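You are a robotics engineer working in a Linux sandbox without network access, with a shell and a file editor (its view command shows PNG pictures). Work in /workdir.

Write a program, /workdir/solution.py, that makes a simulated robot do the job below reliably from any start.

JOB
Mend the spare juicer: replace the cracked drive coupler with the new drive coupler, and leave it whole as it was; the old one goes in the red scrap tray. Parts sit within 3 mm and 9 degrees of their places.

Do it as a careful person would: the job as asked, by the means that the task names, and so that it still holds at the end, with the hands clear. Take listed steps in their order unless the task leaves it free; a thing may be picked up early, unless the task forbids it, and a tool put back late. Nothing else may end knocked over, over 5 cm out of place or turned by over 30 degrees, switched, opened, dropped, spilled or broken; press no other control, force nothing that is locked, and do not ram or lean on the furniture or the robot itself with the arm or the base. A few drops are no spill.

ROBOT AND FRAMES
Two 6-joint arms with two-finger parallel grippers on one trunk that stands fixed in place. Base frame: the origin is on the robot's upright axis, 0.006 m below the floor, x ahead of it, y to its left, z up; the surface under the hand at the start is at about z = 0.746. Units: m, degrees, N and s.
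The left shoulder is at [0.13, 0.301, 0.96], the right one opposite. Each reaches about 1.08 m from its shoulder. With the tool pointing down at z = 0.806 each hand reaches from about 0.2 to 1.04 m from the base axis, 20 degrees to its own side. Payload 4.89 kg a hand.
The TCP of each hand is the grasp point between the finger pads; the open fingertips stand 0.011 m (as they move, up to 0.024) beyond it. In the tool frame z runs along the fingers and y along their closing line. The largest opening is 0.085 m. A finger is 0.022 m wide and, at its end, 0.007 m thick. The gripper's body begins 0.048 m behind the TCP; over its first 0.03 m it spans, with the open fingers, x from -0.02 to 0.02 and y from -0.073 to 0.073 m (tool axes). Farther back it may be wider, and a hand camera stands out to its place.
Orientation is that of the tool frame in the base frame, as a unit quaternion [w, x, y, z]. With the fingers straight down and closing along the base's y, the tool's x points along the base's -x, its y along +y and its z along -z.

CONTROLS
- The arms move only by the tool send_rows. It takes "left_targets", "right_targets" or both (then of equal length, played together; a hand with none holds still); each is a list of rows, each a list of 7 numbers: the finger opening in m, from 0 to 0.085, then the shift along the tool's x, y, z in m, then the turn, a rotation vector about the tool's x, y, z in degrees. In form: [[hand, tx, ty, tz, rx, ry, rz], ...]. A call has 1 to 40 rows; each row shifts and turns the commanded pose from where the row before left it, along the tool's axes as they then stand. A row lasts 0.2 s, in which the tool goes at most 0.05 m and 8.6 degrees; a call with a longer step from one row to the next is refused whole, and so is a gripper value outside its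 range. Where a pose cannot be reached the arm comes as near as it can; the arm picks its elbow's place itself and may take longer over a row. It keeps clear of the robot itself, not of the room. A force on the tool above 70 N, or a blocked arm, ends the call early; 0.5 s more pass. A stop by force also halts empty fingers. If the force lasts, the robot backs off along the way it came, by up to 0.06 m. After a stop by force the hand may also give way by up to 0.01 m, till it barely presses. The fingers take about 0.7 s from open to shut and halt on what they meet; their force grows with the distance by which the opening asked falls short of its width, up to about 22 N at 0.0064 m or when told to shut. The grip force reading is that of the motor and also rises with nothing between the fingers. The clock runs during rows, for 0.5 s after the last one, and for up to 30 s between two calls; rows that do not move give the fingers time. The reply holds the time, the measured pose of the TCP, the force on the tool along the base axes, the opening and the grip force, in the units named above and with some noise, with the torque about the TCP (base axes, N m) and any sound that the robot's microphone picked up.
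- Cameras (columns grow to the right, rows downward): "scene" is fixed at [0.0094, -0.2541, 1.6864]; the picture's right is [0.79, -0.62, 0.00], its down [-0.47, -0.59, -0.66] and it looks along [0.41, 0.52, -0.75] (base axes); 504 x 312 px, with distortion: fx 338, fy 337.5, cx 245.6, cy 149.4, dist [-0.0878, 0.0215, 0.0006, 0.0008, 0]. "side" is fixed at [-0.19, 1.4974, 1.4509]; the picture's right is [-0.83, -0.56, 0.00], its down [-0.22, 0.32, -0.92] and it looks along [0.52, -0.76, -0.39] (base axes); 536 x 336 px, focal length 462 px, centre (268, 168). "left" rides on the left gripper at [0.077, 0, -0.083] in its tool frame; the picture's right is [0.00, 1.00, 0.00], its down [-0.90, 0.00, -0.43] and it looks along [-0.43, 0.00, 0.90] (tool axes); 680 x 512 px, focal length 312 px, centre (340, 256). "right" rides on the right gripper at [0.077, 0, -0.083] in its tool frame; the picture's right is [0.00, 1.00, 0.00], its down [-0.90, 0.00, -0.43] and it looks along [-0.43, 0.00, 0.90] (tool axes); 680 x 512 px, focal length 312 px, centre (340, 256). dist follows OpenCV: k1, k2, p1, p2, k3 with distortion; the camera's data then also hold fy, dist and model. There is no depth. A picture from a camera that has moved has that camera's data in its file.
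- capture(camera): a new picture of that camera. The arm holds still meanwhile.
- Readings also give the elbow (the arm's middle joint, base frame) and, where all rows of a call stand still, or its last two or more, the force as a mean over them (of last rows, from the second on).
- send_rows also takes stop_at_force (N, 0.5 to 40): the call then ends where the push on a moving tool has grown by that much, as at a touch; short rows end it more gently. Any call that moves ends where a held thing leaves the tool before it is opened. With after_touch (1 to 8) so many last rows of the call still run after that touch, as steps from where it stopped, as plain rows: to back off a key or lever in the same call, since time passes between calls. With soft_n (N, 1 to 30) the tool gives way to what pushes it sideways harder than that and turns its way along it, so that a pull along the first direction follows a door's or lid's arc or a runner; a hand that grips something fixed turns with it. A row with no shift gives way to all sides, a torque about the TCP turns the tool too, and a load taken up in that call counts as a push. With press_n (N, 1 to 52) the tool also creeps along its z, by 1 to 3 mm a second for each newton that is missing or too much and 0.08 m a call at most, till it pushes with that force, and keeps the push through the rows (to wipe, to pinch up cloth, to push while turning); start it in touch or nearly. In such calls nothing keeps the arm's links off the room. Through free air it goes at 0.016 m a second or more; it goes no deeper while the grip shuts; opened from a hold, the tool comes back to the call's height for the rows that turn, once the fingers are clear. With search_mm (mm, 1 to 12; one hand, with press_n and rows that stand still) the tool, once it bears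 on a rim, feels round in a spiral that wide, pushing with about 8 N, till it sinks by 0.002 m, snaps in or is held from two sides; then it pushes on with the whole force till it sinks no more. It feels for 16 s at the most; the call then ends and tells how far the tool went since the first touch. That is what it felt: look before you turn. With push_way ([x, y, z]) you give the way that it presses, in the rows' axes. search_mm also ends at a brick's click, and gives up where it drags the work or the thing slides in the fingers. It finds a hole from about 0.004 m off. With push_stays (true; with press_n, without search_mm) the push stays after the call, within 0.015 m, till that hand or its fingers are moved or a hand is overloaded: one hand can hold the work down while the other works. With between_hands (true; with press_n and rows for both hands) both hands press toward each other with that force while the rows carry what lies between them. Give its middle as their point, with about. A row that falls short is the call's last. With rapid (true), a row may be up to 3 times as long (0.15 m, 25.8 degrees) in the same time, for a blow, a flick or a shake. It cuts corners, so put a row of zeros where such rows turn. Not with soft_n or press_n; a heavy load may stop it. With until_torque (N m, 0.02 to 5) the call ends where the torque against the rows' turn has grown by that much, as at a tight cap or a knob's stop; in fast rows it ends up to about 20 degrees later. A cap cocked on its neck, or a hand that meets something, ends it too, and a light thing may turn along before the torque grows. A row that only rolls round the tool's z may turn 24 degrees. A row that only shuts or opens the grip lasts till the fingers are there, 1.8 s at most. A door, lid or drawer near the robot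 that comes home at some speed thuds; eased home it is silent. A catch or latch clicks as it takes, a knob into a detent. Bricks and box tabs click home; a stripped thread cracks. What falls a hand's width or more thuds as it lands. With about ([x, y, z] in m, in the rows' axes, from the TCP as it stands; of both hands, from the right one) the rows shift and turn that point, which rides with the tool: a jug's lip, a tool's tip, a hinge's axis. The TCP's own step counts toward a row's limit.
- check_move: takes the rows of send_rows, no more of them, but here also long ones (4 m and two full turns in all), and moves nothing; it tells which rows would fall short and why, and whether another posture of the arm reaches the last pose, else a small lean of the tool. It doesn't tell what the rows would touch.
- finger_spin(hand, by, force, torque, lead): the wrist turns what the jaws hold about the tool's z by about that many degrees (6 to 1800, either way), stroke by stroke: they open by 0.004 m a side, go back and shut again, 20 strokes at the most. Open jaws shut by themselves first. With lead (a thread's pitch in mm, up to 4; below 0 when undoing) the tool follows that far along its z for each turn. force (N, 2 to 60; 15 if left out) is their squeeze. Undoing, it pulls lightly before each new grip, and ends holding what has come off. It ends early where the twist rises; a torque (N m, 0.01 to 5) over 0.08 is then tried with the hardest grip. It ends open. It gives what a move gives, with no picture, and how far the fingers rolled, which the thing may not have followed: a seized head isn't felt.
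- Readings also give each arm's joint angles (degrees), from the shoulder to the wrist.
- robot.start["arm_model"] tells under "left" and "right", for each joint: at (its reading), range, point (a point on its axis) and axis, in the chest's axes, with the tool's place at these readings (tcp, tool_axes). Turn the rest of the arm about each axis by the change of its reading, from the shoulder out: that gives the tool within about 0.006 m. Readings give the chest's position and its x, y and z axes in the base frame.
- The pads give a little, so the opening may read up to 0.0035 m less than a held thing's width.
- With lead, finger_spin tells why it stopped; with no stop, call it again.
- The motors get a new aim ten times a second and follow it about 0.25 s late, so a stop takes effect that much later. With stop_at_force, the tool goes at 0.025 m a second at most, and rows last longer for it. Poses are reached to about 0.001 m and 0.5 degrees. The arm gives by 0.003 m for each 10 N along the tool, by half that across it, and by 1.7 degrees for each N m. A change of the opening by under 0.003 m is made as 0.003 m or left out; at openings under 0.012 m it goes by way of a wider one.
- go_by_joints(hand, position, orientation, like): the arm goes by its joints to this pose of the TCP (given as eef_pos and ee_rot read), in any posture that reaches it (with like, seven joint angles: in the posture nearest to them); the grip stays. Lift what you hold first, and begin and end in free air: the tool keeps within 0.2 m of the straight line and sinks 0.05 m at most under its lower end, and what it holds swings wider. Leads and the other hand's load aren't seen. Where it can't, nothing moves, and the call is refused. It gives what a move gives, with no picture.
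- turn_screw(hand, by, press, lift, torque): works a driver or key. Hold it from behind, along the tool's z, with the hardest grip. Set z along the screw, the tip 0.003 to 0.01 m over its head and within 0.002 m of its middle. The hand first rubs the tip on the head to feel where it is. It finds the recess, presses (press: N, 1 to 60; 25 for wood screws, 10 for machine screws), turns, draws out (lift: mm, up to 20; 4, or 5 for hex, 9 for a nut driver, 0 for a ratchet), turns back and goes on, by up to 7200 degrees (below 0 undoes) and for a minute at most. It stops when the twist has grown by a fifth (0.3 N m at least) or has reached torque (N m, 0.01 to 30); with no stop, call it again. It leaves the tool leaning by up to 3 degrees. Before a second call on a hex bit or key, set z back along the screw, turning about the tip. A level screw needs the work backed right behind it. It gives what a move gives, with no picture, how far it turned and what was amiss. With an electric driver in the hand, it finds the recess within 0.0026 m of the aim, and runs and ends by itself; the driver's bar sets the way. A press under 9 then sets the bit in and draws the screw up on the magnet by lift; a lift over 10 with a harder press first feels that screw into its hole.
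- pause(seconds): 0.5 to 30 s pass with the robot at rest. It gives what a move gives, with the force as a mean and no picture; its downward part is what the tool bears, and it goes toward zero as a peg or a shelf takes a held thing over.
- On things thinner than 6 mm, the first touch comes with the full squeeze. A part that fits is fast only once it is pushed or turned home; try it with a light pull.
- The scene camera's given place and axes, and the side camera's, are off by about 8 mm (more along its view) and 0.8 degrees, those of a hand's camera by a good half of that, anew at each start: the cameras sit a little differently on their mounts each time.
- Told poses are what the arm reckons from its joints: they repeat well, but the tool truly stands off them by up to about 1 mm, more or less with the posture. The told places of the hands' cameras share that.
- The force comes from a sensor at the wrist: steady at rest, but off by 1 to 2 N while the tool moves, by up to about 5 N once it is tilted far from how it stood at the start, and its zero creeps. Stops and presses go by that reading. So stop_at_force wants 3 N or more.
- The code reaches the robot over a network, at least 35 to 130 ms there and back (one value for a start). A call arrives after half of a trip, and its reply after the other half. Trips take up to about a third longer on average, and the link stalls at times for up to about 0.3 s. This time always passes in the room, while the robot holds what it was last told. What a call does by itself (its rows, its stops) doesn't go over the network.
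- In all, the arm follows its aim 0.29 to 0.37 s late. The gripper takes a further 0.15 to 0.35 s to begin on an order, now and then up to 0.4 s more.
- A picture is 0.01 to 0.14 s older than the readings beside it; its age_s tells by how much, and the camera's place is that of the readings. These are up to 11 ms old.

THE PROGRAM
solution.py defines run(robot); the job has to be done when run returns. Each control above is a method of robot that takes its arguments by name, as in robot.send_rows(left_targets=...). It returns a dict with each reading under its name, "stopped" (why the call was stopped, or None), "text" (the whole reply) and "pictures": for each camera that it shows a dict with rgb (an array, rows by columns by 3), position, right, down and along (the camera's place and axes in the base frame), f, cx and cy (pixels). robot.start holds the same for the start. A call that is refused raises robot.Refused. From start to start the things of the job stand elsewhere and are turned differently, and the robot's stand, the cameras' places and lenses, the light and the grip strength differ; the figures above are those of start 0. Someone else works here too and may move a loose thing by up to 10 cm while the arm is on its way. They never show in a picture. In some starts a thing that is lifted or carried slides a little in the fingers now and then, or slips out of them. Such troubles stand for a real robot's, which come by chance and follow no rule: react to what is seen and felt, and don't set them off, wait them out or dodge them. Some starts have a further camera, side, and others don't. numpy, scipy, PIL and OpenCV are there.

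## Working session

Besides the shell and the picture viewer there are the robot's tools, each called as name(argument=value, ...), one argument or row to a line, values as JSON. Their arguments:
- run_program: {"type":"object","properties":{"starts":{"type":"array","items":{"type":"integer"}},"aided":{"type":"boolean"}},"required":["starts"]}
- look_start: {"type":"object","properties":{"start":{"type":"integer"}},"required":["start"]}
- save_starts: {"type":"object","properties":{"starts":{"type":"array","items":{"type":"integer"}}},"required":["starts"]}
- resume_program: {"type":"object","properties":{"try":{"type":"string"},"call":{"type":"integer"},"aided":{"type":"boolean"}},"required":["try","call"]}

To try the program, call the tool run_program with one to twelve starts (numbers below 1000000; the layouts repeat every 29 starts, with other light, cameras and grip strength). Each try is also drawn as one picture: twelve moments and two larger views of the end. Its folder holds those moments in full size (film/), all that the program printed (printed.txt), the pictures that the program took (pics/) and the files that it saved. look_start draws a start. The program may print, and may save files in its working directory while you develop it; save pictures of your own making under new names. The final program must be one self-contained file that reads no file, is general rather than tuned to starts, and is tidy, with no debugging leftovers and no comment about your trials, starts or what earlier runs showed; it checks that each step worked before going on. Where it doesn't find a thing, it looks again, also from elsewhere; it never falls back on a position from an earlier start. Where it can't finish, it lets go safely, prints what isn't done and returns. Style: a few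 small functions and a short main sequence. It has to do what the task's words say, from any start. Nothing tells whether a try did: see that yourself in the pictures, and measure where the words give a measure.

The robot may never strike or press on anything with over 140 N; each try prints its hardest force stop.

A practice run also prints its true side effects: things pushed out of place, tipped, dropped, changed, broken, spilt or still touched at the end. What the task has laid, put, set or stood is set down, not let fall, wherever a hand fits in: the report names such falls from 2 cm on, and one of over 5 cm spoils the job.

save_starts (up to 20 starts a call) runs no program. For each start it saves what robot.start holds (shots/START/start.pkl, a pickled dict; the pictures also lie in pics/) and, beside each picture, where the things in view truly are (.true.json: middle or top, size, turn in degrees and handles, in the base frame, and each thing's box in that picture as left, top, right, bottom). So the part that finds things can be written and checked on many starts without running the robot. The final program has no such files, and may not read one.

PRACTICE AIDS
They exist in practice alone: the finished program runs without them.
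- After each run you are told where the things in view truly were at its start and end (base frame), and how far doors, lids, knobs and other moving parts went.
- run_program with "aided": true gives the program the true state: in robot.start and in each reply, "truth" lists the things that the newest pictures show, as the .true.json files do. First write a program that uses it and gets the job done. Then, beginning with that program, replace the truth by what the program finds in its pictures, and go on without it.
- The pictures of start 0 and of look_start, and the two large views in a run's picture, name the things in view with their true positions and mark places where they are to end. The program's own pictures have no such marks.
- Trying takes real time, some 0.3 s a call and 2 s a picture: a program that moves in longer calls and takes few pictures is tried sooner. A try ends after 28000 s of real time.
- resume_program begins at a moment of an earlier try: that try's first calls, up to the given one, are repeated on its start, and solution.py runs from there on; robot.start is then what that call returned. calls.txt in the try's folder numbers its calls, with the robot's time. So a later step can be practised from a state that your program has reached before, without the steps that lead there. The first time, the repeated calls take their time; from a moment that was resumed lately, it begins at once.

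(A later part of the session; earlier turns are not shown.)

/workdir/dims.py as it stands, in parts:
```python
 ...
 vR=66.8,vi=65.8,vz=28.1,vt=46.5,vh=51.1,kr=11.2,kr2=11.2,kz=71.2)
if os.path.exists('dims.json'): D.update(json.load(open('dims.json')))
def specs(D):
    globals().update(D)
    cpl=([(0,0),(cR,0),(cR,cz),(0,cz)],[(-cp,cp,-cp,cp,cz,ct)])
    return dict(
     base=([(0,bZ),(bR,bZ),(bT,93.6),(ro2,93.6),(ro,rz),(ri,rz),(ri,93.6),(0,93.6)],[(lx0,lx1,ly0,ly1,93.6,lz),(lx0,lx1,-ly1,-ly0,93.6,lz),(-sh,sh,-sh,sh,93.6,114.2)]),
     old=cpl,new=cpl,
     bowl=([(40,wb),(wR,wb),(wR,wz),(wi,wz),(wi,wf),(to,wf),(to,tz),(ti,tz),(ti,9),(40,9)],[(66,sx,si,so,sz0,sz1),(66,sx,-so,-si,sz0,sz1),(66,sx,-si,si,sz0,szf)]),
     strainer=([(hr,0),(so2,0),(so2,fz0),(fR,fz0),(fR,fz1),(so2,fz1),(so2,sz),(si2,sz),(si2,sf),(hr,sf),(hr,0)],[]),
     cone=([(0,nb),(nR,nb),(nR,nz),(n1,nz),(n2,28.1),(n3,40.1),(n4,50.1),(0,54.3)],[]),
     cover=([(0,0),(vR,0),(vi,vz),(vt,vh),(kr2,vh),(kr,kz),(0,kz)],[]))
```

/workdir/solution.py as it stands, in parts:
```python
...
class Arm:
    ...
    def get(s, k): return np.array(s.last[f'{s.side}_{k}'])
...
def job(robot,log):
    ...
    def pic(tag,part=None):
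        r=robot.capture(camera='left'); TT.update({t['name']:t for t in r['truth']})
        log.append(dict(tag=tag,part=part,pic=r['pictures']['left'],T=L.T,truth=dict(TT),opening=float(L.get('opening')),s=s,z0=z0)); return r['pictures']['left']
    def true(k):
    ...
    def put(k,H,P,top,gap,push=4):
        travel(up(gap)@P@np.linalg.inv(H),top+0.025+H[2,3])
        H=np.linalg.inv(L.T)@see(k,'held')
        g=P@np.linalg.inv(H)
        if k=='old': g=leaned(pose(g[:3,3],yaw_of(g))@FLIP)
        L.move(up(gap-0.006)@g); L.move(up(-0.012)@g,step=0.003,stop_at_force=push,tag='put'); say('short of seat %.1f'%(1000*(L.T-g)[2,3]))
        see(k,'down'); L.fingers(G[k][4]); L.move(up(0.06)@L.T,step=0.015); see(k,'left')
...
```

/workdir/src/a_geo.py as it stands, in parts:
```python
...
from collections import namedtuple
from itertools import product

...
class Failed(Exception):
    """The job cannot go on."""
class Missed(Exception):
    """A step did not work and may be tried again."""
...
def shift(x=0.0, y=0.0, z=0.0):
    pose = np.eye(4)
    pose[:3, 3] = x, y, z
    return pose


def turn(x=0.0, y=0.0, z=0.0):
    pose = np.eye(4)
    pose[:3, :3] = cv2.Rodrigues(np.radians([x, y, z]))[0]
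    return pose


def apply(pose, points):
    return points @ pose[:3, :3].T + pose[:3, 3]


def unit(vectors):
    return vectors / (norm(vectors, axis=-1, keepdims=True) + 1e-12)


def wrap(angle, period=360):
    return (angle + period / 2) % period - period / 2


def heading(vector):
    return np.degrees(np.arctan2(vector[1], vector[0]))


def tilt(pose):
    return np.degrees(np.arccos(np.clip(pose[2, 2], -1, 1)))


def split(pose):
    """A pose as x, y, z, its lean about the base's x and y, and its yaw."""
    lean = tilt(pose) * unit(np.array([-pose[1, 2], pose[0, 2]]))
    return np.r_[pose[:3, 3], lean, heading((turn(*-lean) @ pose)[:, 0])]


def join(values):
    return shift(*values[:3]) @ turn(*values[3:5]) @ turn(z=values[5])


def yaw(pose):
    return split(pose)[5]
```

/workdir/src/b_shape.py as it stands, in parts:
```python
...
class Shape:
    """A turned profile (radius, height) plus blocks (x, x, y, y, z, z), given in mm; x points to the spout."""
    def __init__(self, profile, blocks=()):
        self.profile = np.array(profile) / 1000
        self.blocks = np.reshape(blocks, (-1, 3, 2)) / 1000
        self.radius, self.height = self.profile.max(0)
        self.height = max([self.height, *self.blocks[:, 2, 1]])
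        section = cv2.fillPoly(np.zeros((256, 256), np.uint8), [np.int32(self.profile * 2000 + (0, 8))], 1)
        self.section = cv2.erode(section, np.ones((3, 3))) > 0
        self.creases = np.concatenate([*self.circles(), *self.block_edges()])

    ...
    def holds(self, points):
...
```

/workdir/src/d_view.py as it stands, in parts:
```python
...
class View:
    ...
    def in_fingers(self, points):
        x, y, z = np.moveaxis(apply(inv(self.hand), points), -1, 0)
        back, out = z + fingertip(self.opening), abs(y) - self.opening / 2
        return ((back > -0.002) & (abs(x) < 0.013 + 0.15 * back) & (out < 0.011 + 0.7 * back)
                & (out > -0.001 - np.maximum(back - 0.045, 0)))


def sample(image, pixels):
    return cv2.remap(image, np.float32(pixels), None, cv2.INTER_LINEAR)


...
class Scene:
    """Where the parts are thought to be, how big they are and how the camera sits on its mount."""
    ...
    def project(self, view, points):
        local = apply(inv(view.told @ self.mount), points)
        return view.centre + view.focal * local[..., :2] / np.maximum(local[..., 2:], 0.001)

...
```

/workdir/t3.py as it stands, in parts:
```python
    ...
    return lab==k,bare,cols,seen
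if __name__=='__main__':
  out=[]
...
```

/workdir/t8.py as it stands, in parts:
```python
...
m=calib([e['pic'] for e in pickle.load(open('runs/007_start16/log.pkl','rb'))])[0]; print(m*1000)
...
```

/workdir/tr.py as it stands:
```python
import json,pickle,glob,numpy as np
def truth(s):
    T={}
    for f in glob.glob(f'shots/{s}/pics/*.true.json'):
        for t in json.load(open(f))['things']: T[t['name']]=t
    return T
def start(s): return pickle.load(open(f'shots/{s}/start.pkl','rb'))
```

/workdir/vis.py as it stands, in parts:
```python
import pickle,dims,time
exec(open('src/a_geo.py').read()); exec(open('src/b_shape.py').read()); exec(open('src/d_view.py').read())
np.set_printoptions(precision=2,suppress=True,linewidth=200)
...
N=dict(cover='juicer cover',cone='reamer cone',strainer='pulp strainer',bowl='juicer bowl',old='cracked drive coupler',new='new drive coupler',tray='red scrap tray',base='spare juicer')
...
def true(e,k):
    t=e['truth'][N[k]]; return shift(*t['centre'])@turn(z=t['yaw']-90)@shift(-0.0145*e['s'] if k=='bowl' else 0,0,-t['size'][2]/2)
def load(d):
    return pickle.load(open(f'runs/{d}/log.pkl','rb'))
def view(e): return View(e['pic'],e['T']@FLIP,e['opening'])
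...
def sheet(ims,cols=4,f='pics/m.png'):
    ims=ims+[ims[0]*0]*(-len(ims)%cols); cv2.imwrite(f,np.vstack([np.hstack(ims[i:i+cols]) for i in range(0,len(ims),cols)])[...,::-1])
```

View /workdir/pics/m.png

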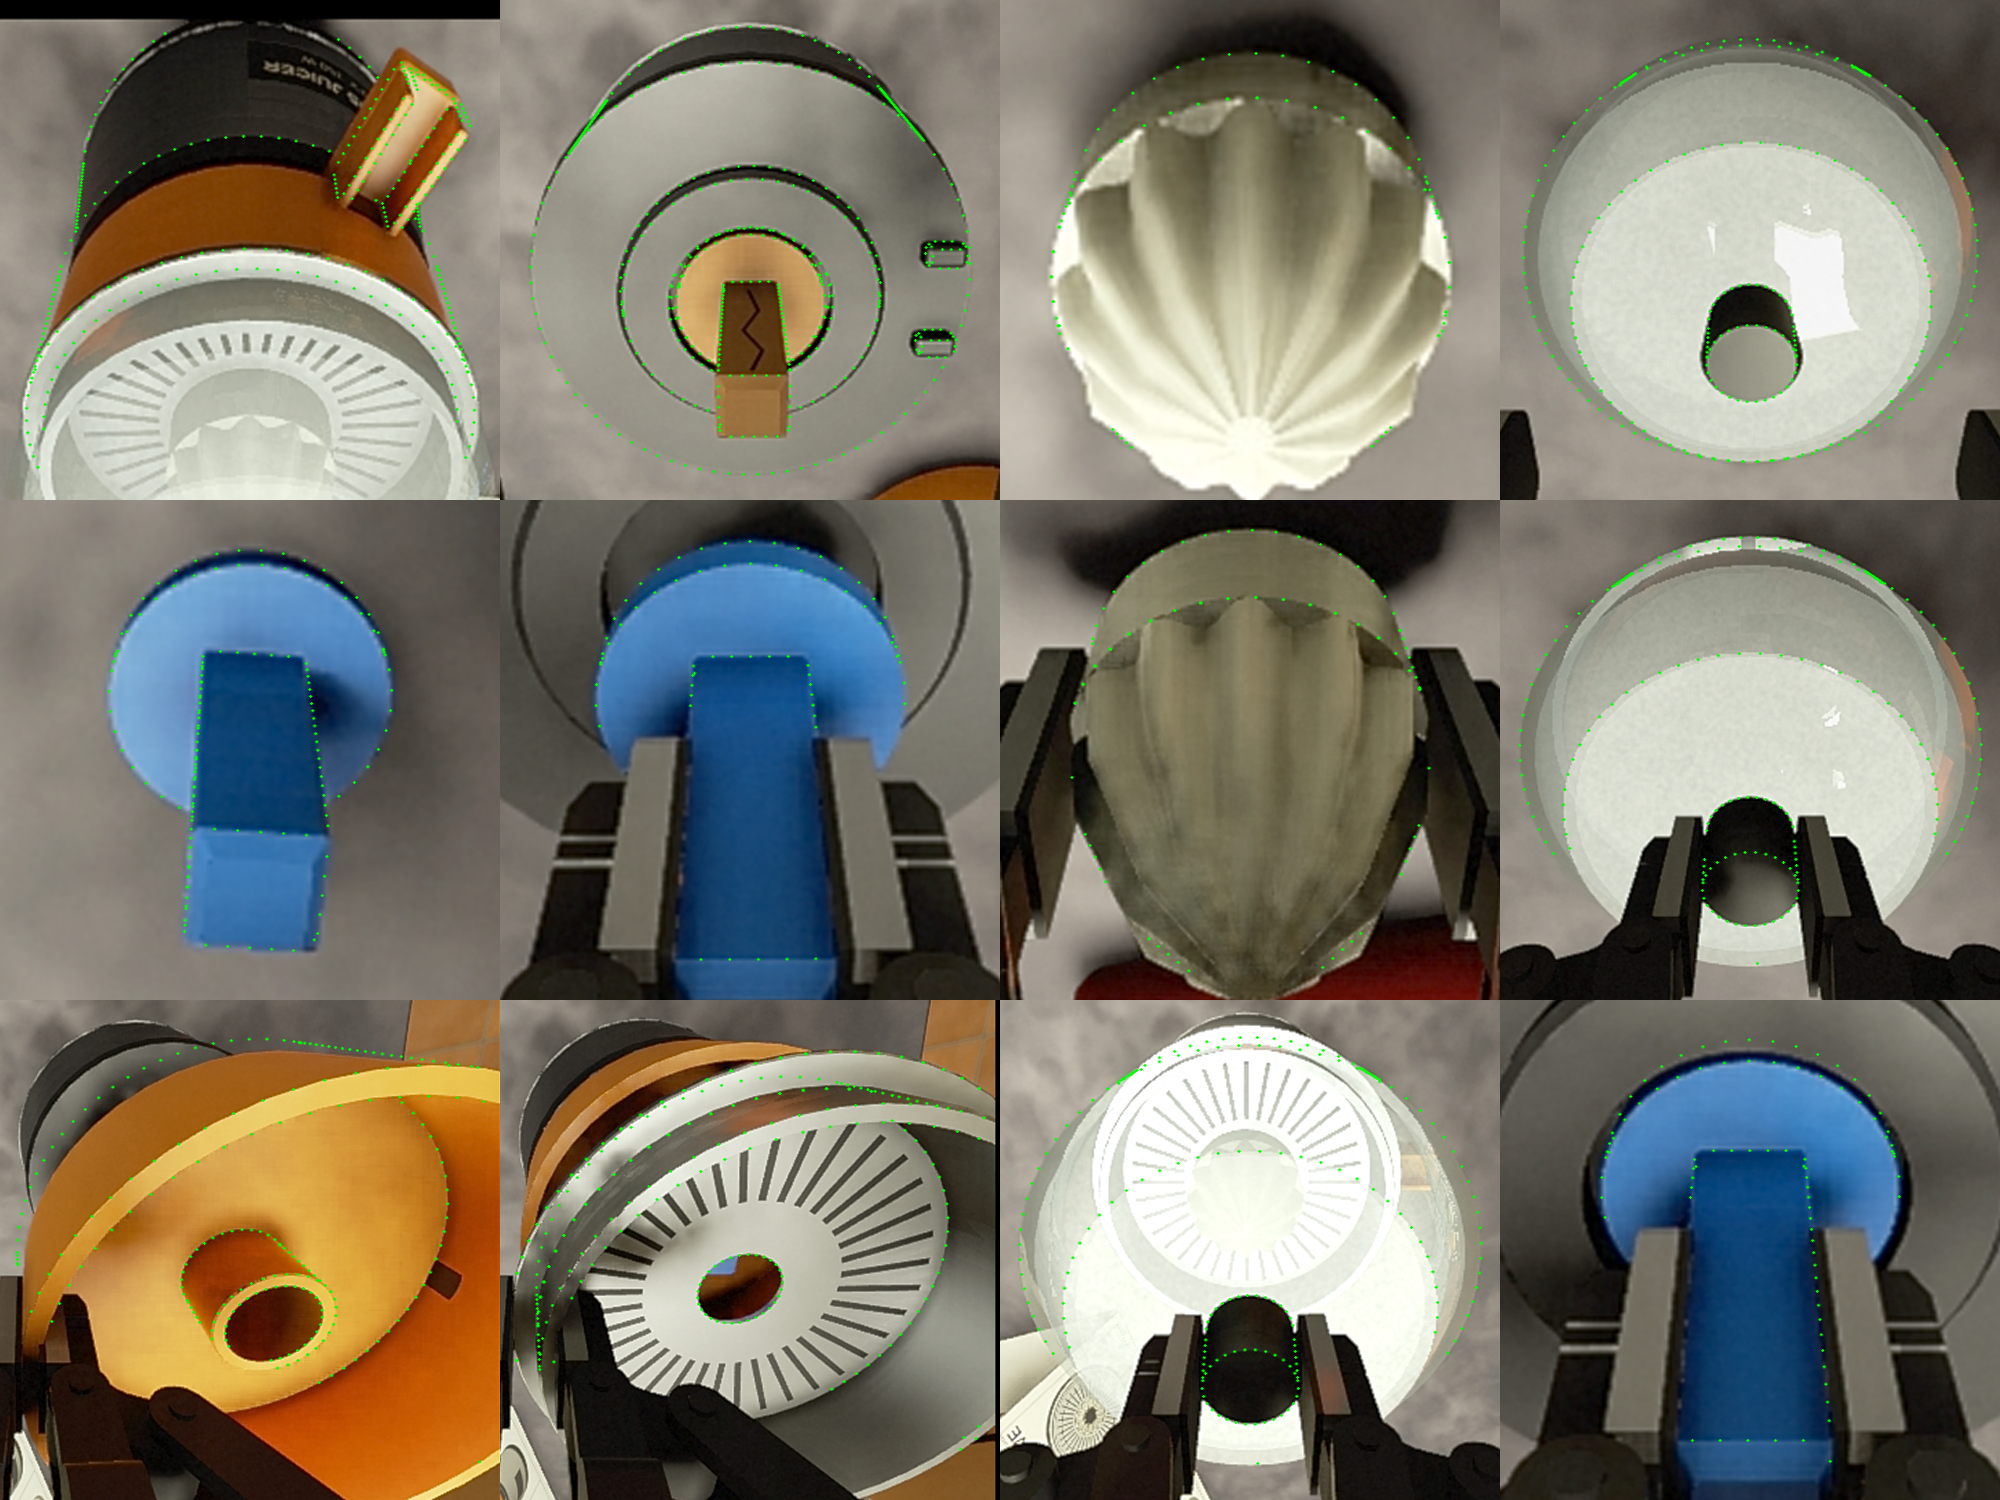

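```bash
cd /workdir && python3 - <<'E'
import json
D=json.load(open('dims.json')); D.update(wb=8.8,sz0=1.5,szf=13.4,fz0=15.3,kr2=11.8,sx=95.5,lx1=60.5); json.dump(D,open('dims.json','w'))
s=open('dims.py').read()
s=s.replace("(kr2,vh),(kr,kz)","(kr2,vh),(kr2,kz)").replace("(nR,nz),(n1,nz),(n2,28.1),(n3,40.1),(n4,50.1),(0,54.3)","(nR,nz),(nR-0.3,nz),(n2,28.1),(n3,40.1),(n4,50.1),(0,54.3)")
s=s.replace("[(40,wb),(wR,wb)","[(ti,wb),(wR,wb)").replace("(ti,9),(40,9)","(ti,wb)").replace("(66,sx,si,so,sz0,sz1),(66,sx,-so,-si,sz0,sz1),(66,sx,-si,si,sz0,szf)","(66,sx,si,so,sz0,sz1),(66,sx,-so,-si,sz0,sz1),(66,sx,-so,so,sz0,szf)")
open('dims.py','w').write(s)
E
python3 fitdims.py 7 008_start16 009_start{0,7,8,10,17,19,21,109,142,213} | tail -13
```

```text
6 0.08 {'base': 0.38, 'strainer': 0.28, 'bowl': 0.49, 'cone': 0.34, 'old': 0.36, 'cover': 0.28, 'new': 0.27}
{'bR': 69.2, 'bZ': 3.1, 'bT': 62.6, 'ro': 35.6, 'ro2': 37.5, 'ri': 22.8, 'rz': 101.1, 'lx0': 49.0, 'lx1': 58.4, 'ly0': 10.7, 'ly1': 16.3, 'lz': 100.7, 'sh': 3.6, 'cR': 20.7, 'cz': 6.8, 'cp': 7.4, 'ct': 60.2, 'wR': 66.7, 'wi': 61.9, 'wz': 53.6, 'wf': 13.1, 'to': 15.9, 'ti': 12.4, 'tz': 36.6, 'wb': 13.7, 'sx': 94.7, 'so': 9.3, 'si': 6.8, 'sz0': 1.1, 'sz1': 25.0, 'szf': 11.8, 'fR': 67.7, 'fz0': 17.2, 'fz1': 17.2, 'so2': 60.5, 'si2': 57.2, 'sz': 32.9, 'sf': 3.2, 'hr': 12.4, 'nR': 25.5, 'nz': 18.4, 'nb': 0.3, 'n1': 25.5, 'n2': 23.8, 'n3': 16.8, 'n4': 7.5, 'vR': 66.2, 'vi': 66.4, 'vz': 27.3, 'vt': 47.0, 'vh': 49.4, 'kr': 10.5, 'kr2': 11.3, 'kz': 68.6}
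008_start16 [-1.07 -0.07 -0.1  -0.08  0.1  -0.71 -3.08 -3.71 -0.32 -0.13  0.43]
009_start0 [-0.27 -0.22  0.71  0.26  0.07  7.02  1.31  2.31 -0.36  0.05 -0.22]
009_start7 [-0.31 -0.11  0.65  0.13  0.09  2.13 -4.01  5.8  -0.04 -0.18 -0.24]
009_start8 [ 0.02 -0.44  0.25  0.19  0.19  6.45 -5.07 -7.7  -0.41 -0.59 -0.27]
009_start10 [ 0.27 -0.67  0.76  0.08 -0.13  3.85 -4.61 11.67  0.2  -0.03  0.2 ]
009_start17 [-0.26  0.18  1.15  0.4   0.06 -0.33 -2.28 -7.82 -0.09  0.19  0.4 ]
009_start19 [ 0.04  0.42  0.61 -0.1  -0.02  2.73 -2.24  3.71 -0.08 -0.03 -0.67]
009_start21 [ 0.64 -0.11  0.44  0.48  0.09  6.2   1.65 -2.64 -0.23 -0.23  0.22]
009_start109 [-0.17 -0.3   0.52 -0.43 -0.06 -1.95 -5.81 -7.19  0.15  0.16  0.14]
009_start142 [ 0.09 -0.11  0.7  -0.28  0.07  2.07 -1.23 -3.05 -0.2  -0.46 -0.35]
009_start213 [ 0.85 -0.62  0.5   0.12  0.06  4.08  0.92 -3.32  0.14 -0.09  0.21]
```

```bash
cd /workdir && grep -h "heard" runs/009*/out.txt | cut -c1-14,150- | sed 's/.*\(.heard[^]]*\)/\1/' | sort | uniq -c; grep -B3 -A3 "^down new" runs/009_start0/out.txt runs/008_start16/out.txt | cut -c20-200; python3 - <<'E'
from tr import *
for s in (0,10):
    st=start(s); print(st['chest position'],{k:(v if k!='joints' else [(j['point'],j['axis'],j['range']) for j in v]) for k,v in st['arm_model']['right'].items()},st['right_eef_pos'])
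print([(np.round(start(s)['left_eef_pos'][:2],2).tolist(),np.round(start(s)['right_eef_pos'][:2],2).tolist()) for s in range(0,29,2)])
from PIL import Image
im=Image.open('start0/pics/000_side.png'); im.resize((1608,1008),Image.LANCZOS).save('pics/m.png')
E
```

```text
      2 'heard: thud']
.txt-  t184 move err [ 0.4  0.8 -0.1] [0.4715 0.3437 0.9192] F [-0.3  0.1 -0.2] M [ 0.   -0.03 -0.01] o 0.0149 21.6  []
.txt-  t187 put err [ 0.2 -0.6  7.6] [0.4713 0.3423 0.8885] F [-2.4 -1.2 20. ] M [-0.12  0.08  0.02] o 0.0149 21.8  []
.txt-short of seat -4.4
.txt:down new [0.472 0.342 0.84 ] yaw -49 tilt 0 in hand [ -0.7  -0.1 -48.5] -180.0
.txt-  t189 fingers [0.4712 0.3423 0.8885] F [-0.4  0.4  0.6] M [-0.04 -0.05  0.  ] o 0.0348 0.2  []
.txt-  t191 move err [-0.5  0.7 -7.1] [0.4707 0.343  0.9414] F [ 0.2 -0.2 -0.3] M [ 0.05  0.04 -0.02] o 0.0348 0.2  []
.txt-left new [0.472 0.342 0.84 ] yaw -49 tilt 0 in hand [  -1.5   -0.1 -101.4] -180.0

t.txt-  t194 move err [-0.1  0.2  0.2] [0.7237 0.0697 0.9144] F [ 0.2 -0.2 -0.1] M [0.02 0.04 0.02] o 0.0161 61.3  []
t.txt-  t198 put err [ 0.2  0.5 12.5] [0.724 0.07  0.887] F [-3.9  1.9 23.6] M [ 0.15  0.55 -0.02] o 0.0161 62.1  []
t.txt-short of seat 0.5
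t.txt:down new [0.724 0.07  0.835] yaw -146 tilt 0 in hand [  0.3   0.2 -52. ] 179.7
t.txt-  t200 fingers [0.7241 0.07   0.887 ] F [ 0.  -0.4  0.2] M [0.05 0.   0.  ] o 0.0355 0.1  []
t.txt-  t202 move err [ -0.8  -0.7 -11.7] [0.7233 0.0693 0.9353] F [ 0.4 -0.3 -0.2] M [ 0.04  0.06 -0.02] o 0.0355 0.0  []
t.txt-left new [0.725 0.07  0.835] yaw -146 tilt 0 in hand [   1.9    0.6 -100.3] 179.7
[-0.0001, -0.0001, 0.9601] {'at': [35.18, 14.73, 0.0, 73.24, 87.96, 90.01, 35.19], 'range': [[-170.0, 170.0], [-95.0, 112.0], [0.0, 0.0], [2.0, 164.0], [-66.0, 273.0], [-170.0, 170.0], [-175.0, 175.0]], 'point': [[0.06, -0.42, 0.0], [-0.0195, -0.3072, 0.0], [-0.0195, -0.3072, 0.0], [0.1443, -0.352, 0.411], [0.4645, -0.1263, 0.4249], [0.3913, -0.0225, 0.4249], [0.4731, 0.0351, 0.3248]], 'axis': [[0.0, 0.0, 1.0], [-0.5761, 0.8173, 0.0], [0.0, 0.0, 0.0], [-0.5761, 0.8173, 0.0], [0.5761, -0.8173, 0.0], [-0.8173, -0.5762, 0.0003], [-0.0002, -0.0003, -1.0]], 'slides': [False, False, False, False, False, False, False], 'tcp': [0.473, 0.0351, 0.1828], 'tool_axes': [[-1.0, 0.0002, 0.0002], [0.0002, 1.0, -0.0003], [-0.0002, -0.0003, -1.0]]} [0.4729, 0.0346, 1.1429]
[-0.0001, -0.0001, 0.9599] {'at': [14.94, 6.11, 0.0, 93.51, 99.6, 90.0, 14.94], 'range': [[-170.0, 170.0], [-95.0, 112.0], [0.0, 0.0], [2.0, 164.0], [-66.0, 273.0], [-170.0, 170.0], [-175.0, 175.0]], 'point': [[0.06, -0.42, 0.0], [0.0244, -0.2867, 0.0], [0.0244, -0.2867, 0.0], [0.1019, -0.4016, 0.4226], [0.4753, -0.302, 0.3571], [0.4426, -0.1793, 0.3571], [0.5392, -0.1535, 0.2571]], 'axis': [[0.0, 0.0, 1.0], [-0.2578, 0.9662, 0.0], [0.0, 0.0, 0.0], [-0.2578, 0.9662, 0.0], [0.2578, -0.9662, 0.0], [-0.9662, -0.2578, 0.0003], [-0.0002, -0.0001, -1.0]], 'slides': [False, False, False, False, False, False, False], 'tcp': [0.5391, -0.1535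, 0.115], 'tool_axes': [[-1.0, 0.0001, 0.0002], [0.0001, 1.0, -0.0001], [-0.0002, -0.0001, -1.0]]} [0.5391, -0.1536, 1.075]
[([0.44, 0.49], [0.47, 0.03]), ([0.64, 0.38], [0.47, -0.06]), ([0.56, 0.36], [0.54, -0.16]), ([0.49, 0.42], [0.55, -0.1]), ([0.56, 0.56], [0.47, -0.0]), ([0.5, 0.26], [0.54, -0.15]), ([0.6, 0.45], [0.46, -0.11]), ([0.6, 0.44], [0.47, -0.04]), ([0.5, 0.25], [0.58, -0.17]), ([0.51, 0.24], [0.53, -0.17]), ([0.64, 0.33], [0.55, -0.11]), ([0.52, 0.28], [0.55, -0.13]), ([0.5, 0.25], [0.55, -0.12]), ([0.6, 0.39], [0.55, -0.1]), ([0.56, 0.33], [0.47, -0.08])]
```

View /workdir/pics/m.png

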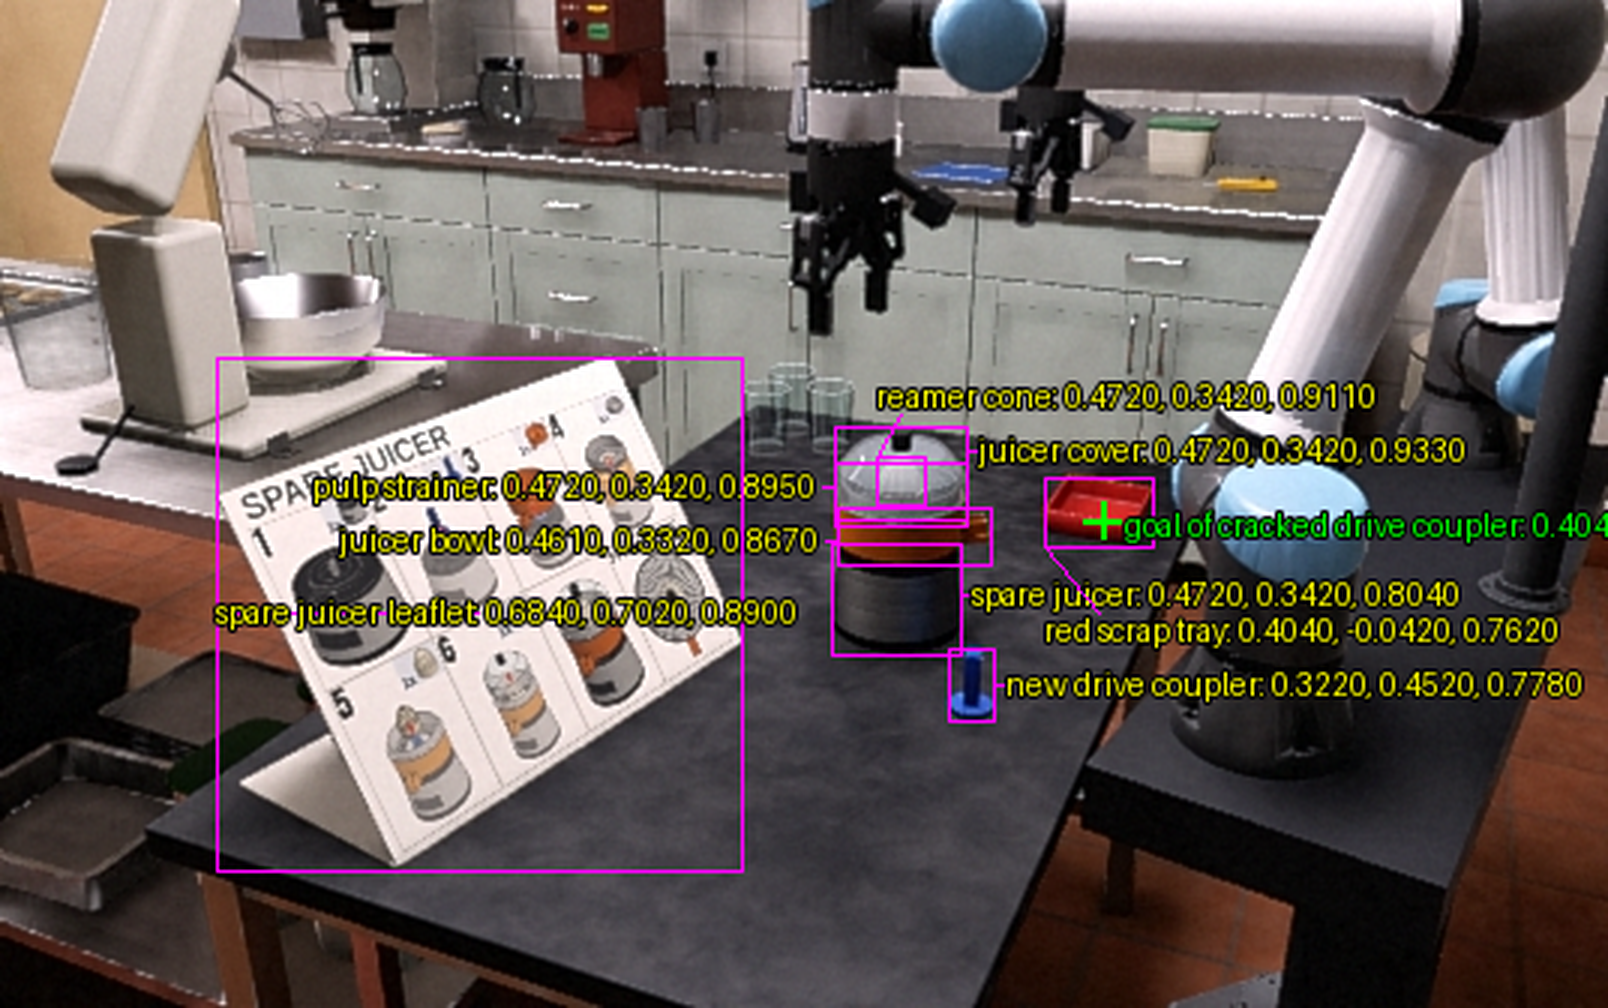

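```bash
cd /workdir && cat > t11.py <<'E'
from vis import *
from tr import start
cal=pickle.load(open('cal.pkl','rb'))
G=np.dstack(np.mgrid[0.1:1.25:.005,-.6:1.1:.005]); ims=[]
for d in list(cal)[:11]:
    log=load(d); x=cal[d]; sc=Scene(); sc.mount=join(x[5:]); z0=log[0]['z0']; st=start(int(d.split('start')[1])%29)
    X=np.dstack([G,np.full(G.shape[:2],z0)]); V=[view(e) for e in log[:4]]
    def seen(v):
        eye=(v.told@sc.mount)[:3,3]; return (abs(sc.project(v,X)-v.centre)<v.centre-6).all(-1)&~v.in_fingers(eye+unit(X-eye)[...,None,:]*np.arange(.06,.16,.01)[:,None]).any(-1)
    S=np.array([seen(v) for v in V]); L=np.array([sample(v.log,sc.project(v,X)) for v in V]); C=L-L.mean(-1,keepdims=True)
    mid=(np.array(st['left_eef_pos'])+st['right_eef_pos'])[:2]/2+[.1,0]
    near=norm(G-mid,axis=-1)<.15; white=np.median(C[S&near],0); J=true(log[4],'base'); w2=np.median(C[S&(abs(norm(G-J[:2,3],axis=-1)-.13)<.03)],0)
    def col(v,p): c=sample(v.log,sc.project(v,np.array([[p]])))[0,0]-white; return np.array([c[0]-c[1],c[1]-c[2]])
    eo=[e for e in log if e['part']=='old']; en=[e for e in log if e['part']=='new']
    print(d[9:],white,'%.2f'%norm(white-w2),'tray',*[col(v,log[3]['truth'][N['tray']]['centre']) for v in V[1:2]],'old',[col(view(e),apply(true(e,'old'),np.array([.014,0,.007]))) for e in eo[:1]],'new',[col(view(e),apply(true(e,'new'),np.array([.014,0,.007]))) for e in en[:1]],'lvl',np.array([np.median(l[s&near]) -np.percentile(v.log[:290].mean(2),30) for l,s,v in zip(L,S,V)][:2]))
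    c=C-white; rg,gb=c[...,0]-c[...,1],c[...,1]-c[...,2]; lv=np.array([np.percentile(v.log[:290].mean(2),30) for v in V])[:,None,None]
    light=(norm(c,axis=-1)<.25)&(L.mean(-1)>lv+.6); red=(rg>.35)&(gb<.25*rg); blue=(rg+gb<-.3)
    agree=lambda m:(m&S).sum(0)/np.maximum(S.sum(0),1)
    im=np.dstack([agree(red),agree(light),agree(blue)])**2*255; im[~S.any(0)]=60; ims.append(cv2.resize(im.astype(np.uint8)[::-1,::-1],None,fx=1.4,fy=1.4))
sheet(ims)
E
python3 t11.py 2>&1 | sed 's/array//g; s/, dtype=float32//g'
```

```text
16 [ 0.07  0.01 -0.08] 0.00 tray [0.28 0.06] old [([0.29, 0.49])] new [([-0.69, -0.52])] lvl [0.48 0.43]
0 [ 0.04 -0.03 -0.01] 0.00 tray [ 0.79 -0.  ] old [([0.29, 0.54])] new [([-0.3 , -0.47])] lvl [0.26 0.18]
7 [ 0. -0. -0.] 0.00 tray [0.41 0.01] old [] new [] lvl [0.28 0.21]
8 [ 0.01 -0.   -0.01] 0.01 tray [0.55 0.05] old [([0.26, 0.5 ])] new [([-0.52, -0.66])] lvl [0.23 0.24]
10 [ 0.21  0.03 -0.23] 0.31 tray [ 0.11 -0.1 ] old [] new [] lvl [-0.31 -1.1 ]
17 [-0.11  0.03  0.08] 0.00 tray [ 0.25 -0.03] old [] new [] lvl [0.28 0.21]
19 [-0.1   0.04  0.06] 0.00 tray [0.47 0.24] old [([0.27, 0.45])] new [([-0.39, -0.57])] lvl [0.3  0.37]
21 [-0.    0.01 -0.01] 0.00 tray [0.47 0.26] old [([0.2, 0.5])] new [] lvl [0.19 0.17]
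109 [ 0.    0.01 -0.01] 0.00 tray [ 0.34 -0.  ] old [] new [] lvl [0.12 0.23]
142 [-0.    0.05 -0.05] 0.00 tray [0.41 0.03] old [([0.3 , 0.37])] new [([-0.28, -0.36])] lvl [0.38 0.2 ]
Traceback (most recent call last):
  File "/workdir/t11.py", line 15, in <module>
    print(d[9:],white,'%.2f'%norm(white-w2),'tray',*[col(v,log[3]['truth'][N['tray']]['centre']) for v in V[1:2]],'old',[col(view(e),apply(true(e,'old'),np.([.014,0,.007]))) for e in eo[:1]],'new',[col(view(e),apply(true(e,'new'),np.([.014,0,.007]))) for e in en[:1]],'lvl',np.([np.median(l[s&near]) -np.percentile(v.log[:290].mean(2),30) for l,s,v in zip(L,S,V)][:2]))
                                                           ~~~~~~~~~~~~~~~^^^^^^^^^^^
KeyError: 'red scrap tray'
```

View /workdir/pics/m.png

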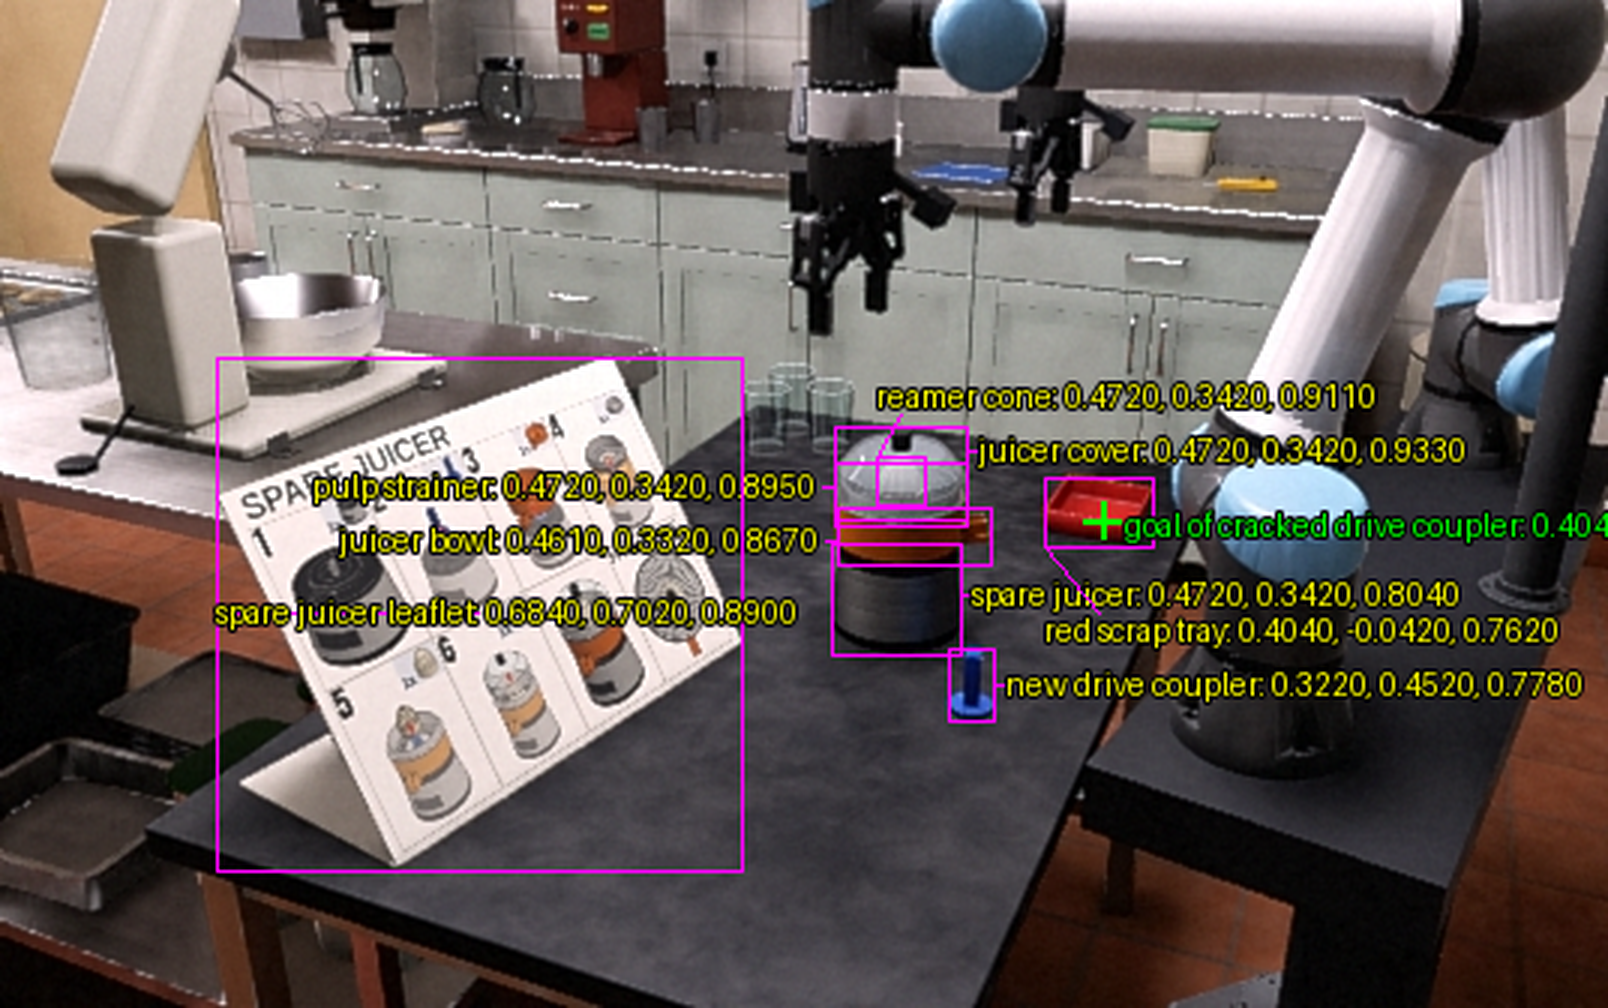

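```bash
cd /workdir && cat > src/c_parts.py <<'E'
@SHAPES@

# seat: height of its foot on the juicer; guide: the part that centres it; pinch: radius and height
# at which the pads take it; width: what they take; gap: their opening on the way there.
Part = namedtuple('Part', 'seat guide colour pinch width gap')
PARTS = {
    'old': Part(0.0936, 'base', 'warm', (0, 0.037), 0.015, 0.036),
    'new': Part(0.0936, 'base', 'blue', (0, 0.037), 0.015, 0.036),
    'bowl': Part(0.0936, 'base', 'warm', (0.0638, 0.037), 0.005, 0.03),
    'strainer': Part(0.1321, 'bowl', 'light', (0.0584, 0.031), 0.004, 0.028),
    'cone': Part(0.1376, 'new', 'light', (0, 0.016), 0.05, 0.075),
    'cover': Part(0.1507, 'strainer', 'light', (0, 0.064), 0.024, 0.05),
}
LOOSE = ['bowl', 'strainer', 'cone', 'cover']
COUPLERS = ['old', 'new']


E
cat > src/d_view.py <<'E'
# ---------------------------------------------------------------- seeing

CELL = 0.005
GRID = np.dstack(np.mgrid[0.1:1.25:CELL, -0.6:1.1:CELL])
NO_OFFSET = np.zeros((1, 3))


def fingertip(opening):
    """How far the fingertips stand beyond the TCP."""
    return np.interp(opening, [0, 0.03, 0.05, 0.07, 0.085], [0.024, 0.0235, 0.0205, 0.016, 0.011])


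def offsets(span, step, heights=(0,)):
    steps = np.arange(-span, span + step / 2, step)
    return np.array(list(product(steps, steps, heights)))


def sample(image, pixels):
    return cv2.remap(image, np.float32(pixels), None, cv2.INTER_LINEAR)


def depth_in(cells):
    """How far each cell lies inside a region of the grid."""
    return ndimage.distance_transform_edt(cells) * CELL


class View:
    """A picture of the left hand's camera."""

    def __init__(self, picture, hand, opening):
        self.told = shift(*picture['position'])
        self.told[:3, :3] = np.transpose([picture['right'], picture['down'], picture['along']])
        self.focal, self.centre = picture['f'], np.array([picture['cx'], picture['cy']]) - 0.5
        self.hand, self.opening = hand, opening
        rgb = np.float32(picture['rgb'])
        self.tone = cv2.GaussianBlur(np.sqrt(rgb + 20), (0, 0), 0.8)
        self.log = np.log(cv2.GaussianBlur(rgb, (0, 0), 1.2) + 12)
        self.log -= np.percentile(self.log[:len(rgb) // 2].mean(2), 30)
        slope = (cv2.Sobel(self.tone, -1, 1, 0) + 1j * cv2.Sobel(self.tone, -1, 0, 1)) / 8
        doubled = (slope ** 2).sum(2)
        doubled /= abs(doubled) + 0.15
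        self.grain = {blur: cv2.GaussianBlur(np.dstack([doubled.real, doubled.imag]), (0, 0), blur) for blur in (0.5, 2)}

    def in_fingers(self, points):
        x, y, z = np.moveaxis(apply(inv(self.hand), points), -1, 0)
        back, out = z + fingertip(self.opening), abs(y) - self.opening / 2
        return ((back > -0.002) & (abs(x) < 0.013 + 0.15 * back) & (out < 0.011 + 0.7 * back)
                & (out > -0.001 - np.maximum(back - 0.045, 0)))

    def nearest_edges(self, pixels, normals, reach):
        """Offset along each normal to the likeliest edge of the picture, and its weight."""
        steps = np.arange(-reach - 1.5, reach + 1.6, 0.5)
        line = sample(self.tone, pixels[:, None] + steps[:, None] * normals[:, None])
        slope = norm(line[:, 2:] - line[:, :-2], axis=2)
        before, peak, after = slope[:, :-2], slope[:, 1:-1], slope[:, 2:]
        offset = steps[2:-2] + 0.25 * (after - before) / (abs(2 * peak - before - after) + 1e-6)
        weight = (peak > before) * (peak >= after) * peak ** 2 / (peak ** 2 + 0.3)
        best = np.arange(len(pixels)), (weight * np.exp(-(steps[2:-2] / reach) ** 2)).argmax(1)
        return offset[best], weight[best]


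class Scene:
    """Where the parts are thought to be, how big they are and how the camera sits on its mount."""

    def __init__(self):
        self.poses, self.scale, self.mount = {}, 1.04, np.eye(4)

    def middle(self, name):
        return apply(self.poses[name], np.array([0, 0, SHAPES[name].height * self.scale / 2]))

    def span(self, name, pose):
        """Lowest and highest z of a part in this pose."""
        r, z = SHAPES[name].hull.T * self.scale
        z, r = pose[2, 3] + z * pose[2, 2], r * norm(pose[:2, 2])
        return min(z - r), max(z + r)

    def rest(self, name, pose, floor):
        return shift(z=floor - self.span(name, pose)[0]) @ pose

    def place(self, names, pose):
        """Give the first part this pose; the others go with it."""
        motion = pose @ inv(self.poses.setdefault(names[0], pose))
        self.poses.update({name: motion @ self.poses[name] for name in names})

    def project(self, view, points):
        local = apply(inv(view.told @ self.mount), points)
        return view.centre + view.focal * local[..., :2] / np.maximum(local[..., 2:], 0.001)

    def in_view(self, view, points):
        """Which points lie in the picture and not behind a finger."""
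        eye = (view.told @ self.mount)[:3, 3]
        seen = (abs(self.project(view, points) - view.centre) < view.centre - 6).all(-1)
        rays = points[seen][:, None] - eye
        ways = np.minimum(np.arange(0.06, 0.16, 0.007)[:, None] / norm(rays, axis=2, keepdims=True), 1)
        seen[seen] = ~view.in_fingers(eye + rays * ways).any(1)
        return seen

    def visible(self, view, points, owner):
        """Which points of a part are hidden by nothing; the cover is clear."""
        eye = (view.told @ self.mount)[:3, 3]
        seen = self.in_view(view, points)
        for name, pose in self.poses.items():
            if (name == owner or name != 'cover') and norm((pose - self.poses[owner])[:2, 3]) < 0.15:
                start, end = (apply(inv(pose), p) / self.scale for p in (points[seen, None], eye))
                seen[seen] = ~SHAPES[name].holds(start + unit(end - start) * np.arange(0.0015, 0.13, 0.002)[:, None]).any(1)
        return seen

    def edges(self, view, names):
        """The visible edges of these parts, each as two close points in the base frame."""
        found = []
        for name in names:
            pose = self.poses[name]
            points, along = SHAPES[name].edges((inv(pose) @ view.told @ self.mount)[:3, 3] / self.scale)
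            pairs = apply(pose, np.stack([points, points + 0.001 * along]) * self.scale)
            found.append(pairs[:, self.visible(view, pairs[0], name)])
        return np.concatenate(found, 1)

    def trace(self, view, edges):
        """Pixels and normals of edges in the picture."""
        pixels, ahead = self.project(view, edges)
        return pixels, unit(ahead - pixels)[..., ::-1] * (1, -1)

    def match(self, views, names, shifts=NO_OFFSET, blur=0.5):
        """How well the parts' edges agree with those of the pictures (up to 1), for each shift."""
        total, count = np.zeros(len(shifts)), 20
        for view in views:
            edges = self.edges(view, names)
            if edges.size:
                pixels, normals = self.trace(view, edges[:, None] + shifts[:, None])
                grain = sample(view.grain[blur], pixels)
                u, v = np.moveaxis(normals, -1, 0)
                total += (grain[..., 0] * (u * u - v * v) + grain[..., 1] * 2 * u * v).sum(1)
                count += edges.shape[1]
        return total / count

    def rank(self, views, names, guesses, shifts):
        """Each guessed pose at its best shift, the likeliest first."""
        found = []
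        for guess in guesses:
            self.place(names, guess)
            scores = self.match(views, names, shifts, blur=2)
            found.append((scores.max(), shift(*shifts[scores.argmax()]) @ guess))
        return [pose for _, pose in sorted(found, key=lambda pair: -pair[0])]

    def snap(self, views, names, shifts, angles=(0,)):
        """Move the parts to the best of these shifts and turns."""
        guesses = [self.poses[names[0]] @ turn(z=angle) for angle in angles]
        self.place(names, self.rank(views, names, guesses, shifts)[0])

    def fit(self, views, names, freedom, reaches=(5, 3, 2, 2)):
        """Move the parts as one until their edges lie on those of the pictures; tell how well they do.

        freedom holds the expected errors of x, y, z and of the turns about them; then, for a
        calibration, those of the scale and of the camera's mount.
        """
        freedom = np.r_[freedom, np.zeros(13 - len(freedom))]
        poses, scale, mount = dict(self.poses), self.scale, self.mount
        pivot = shift(*self.middle(names[0]))

        def adopt(guess):
            change = np.zeros(13)
            change[freedom > 0] = guess * freedom[freedom > 0]
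            grow = np.diag([1 + change[6]] * 3 + [1])
            motion = shift(*change[:3]) @ pivot @ turn(*change[3:6]) @ grow @ inv(pivot)
            self.poses.update({name: motion @ poses[name] @ inv(grow) for name in names})
            self.scale, self.mount = scale * grow[0, 0], mount @ shift(*change[7:10]) @ turn(*change[10:])
            return motion

        def errors(guess):
            motion = adopt(guess)
            misses = [weight * np.arcsinh(2 * ((self.project(view, apply(motion, points)) - seen) * normals).sum(1))
                      for view, points, seen, normals, weight in pairs]
            return np.concatenate([*misses, 2 * guess])

        guess = np.zeros(np.count_nonzero(freedom))
        for reach in reaches:
            back, pairs = inv(adopt(guess)), []
            for view in views:
                edges = self.edges(view, names)
                if edges.size:
                    pixels, normals = self.trace(view, edges)
                    offset, weight = view.nearest_edges(pixels, normals, reach)
                    pairs.append((view, apply(back, edges[0]), pixels + offset[:, None] * normals, normals, weight))
            guess = least_squares(errors, guess, max_nfev=8).x
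        adopt(guess)
        return self.match(views, names)[0]

    def calibrate(self, near, far):
        """From pictures of the whole juicer: its pose and size, and the camera's place on its mount."""
        rough, rows, values = self.poses['strainer'], [np.diag([0, 0, 0, 0.1, 0.1, 0.1, 0.02])], [np.zeros(7)]
        for view in near:
            self.poses = {'strainer': rough}
            self.snap([view], ['strainer'], offsets(0.036, 0.003, np.arange(-0.036, 0.037, 0.004)))
            self.fit([view], ['strainer'], [0.01] * 3)
            seen = self.poses['strainer'][:3, 3]
            rows.append(np.c_[np.eye(3), -view.told[:3, :3], view.told[:3, 3] - seen])
            values.append(seen)
        answer = np.linalg.lstsq(np.vstack(rows), np.concatenate(values), rcond=None)[0]
        self.mount, self.scale = shift(*answer[3:6]), self.scale * (1 + answer[6])
        self.poses = {'base': shift(*answer[:3]) @ shift(z=-PARTS['strainer'].seat * self.scale)}
        self.poses.update({name: self.poses['base'] @ shift(z=PARTS[name].seat * self.scale) for name in ['old'] + LOOSE})
        self.snap(near, ['bowl'], NO_OFFSET, range(0, 360, 3))
        self.poses = {name: shift(*pose[:3, 3]) @ turn(z=yaw(self.poses['bowl'])) for name, pose in self.poses.items()}
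        return self.fit(near + far, list(self.poses), [0.01] * 3 + [0, 0, 5, 0.03] + [0.01] * 3 + [0.6] * 3, (6, 4, 3, 2, 2))


E
cat > src/e_table.py <<'E'
class Table(Scene):
    """The scene with the table top: what is bare, what stands tall on it and where the tray is."""

    def __init__(self):
        super().__init__()
        self.level, self.white, self.tray = 0.746, np.zeros(3), None
        self.top, self.bare, self.tall = (np.full(GRID.shape[:2], value) for value in (True, False, False))

    def flat(self, view, image, height=0.0):
        """An image laid out on the grid at this height over the table; nan where the view doesn't reach."""
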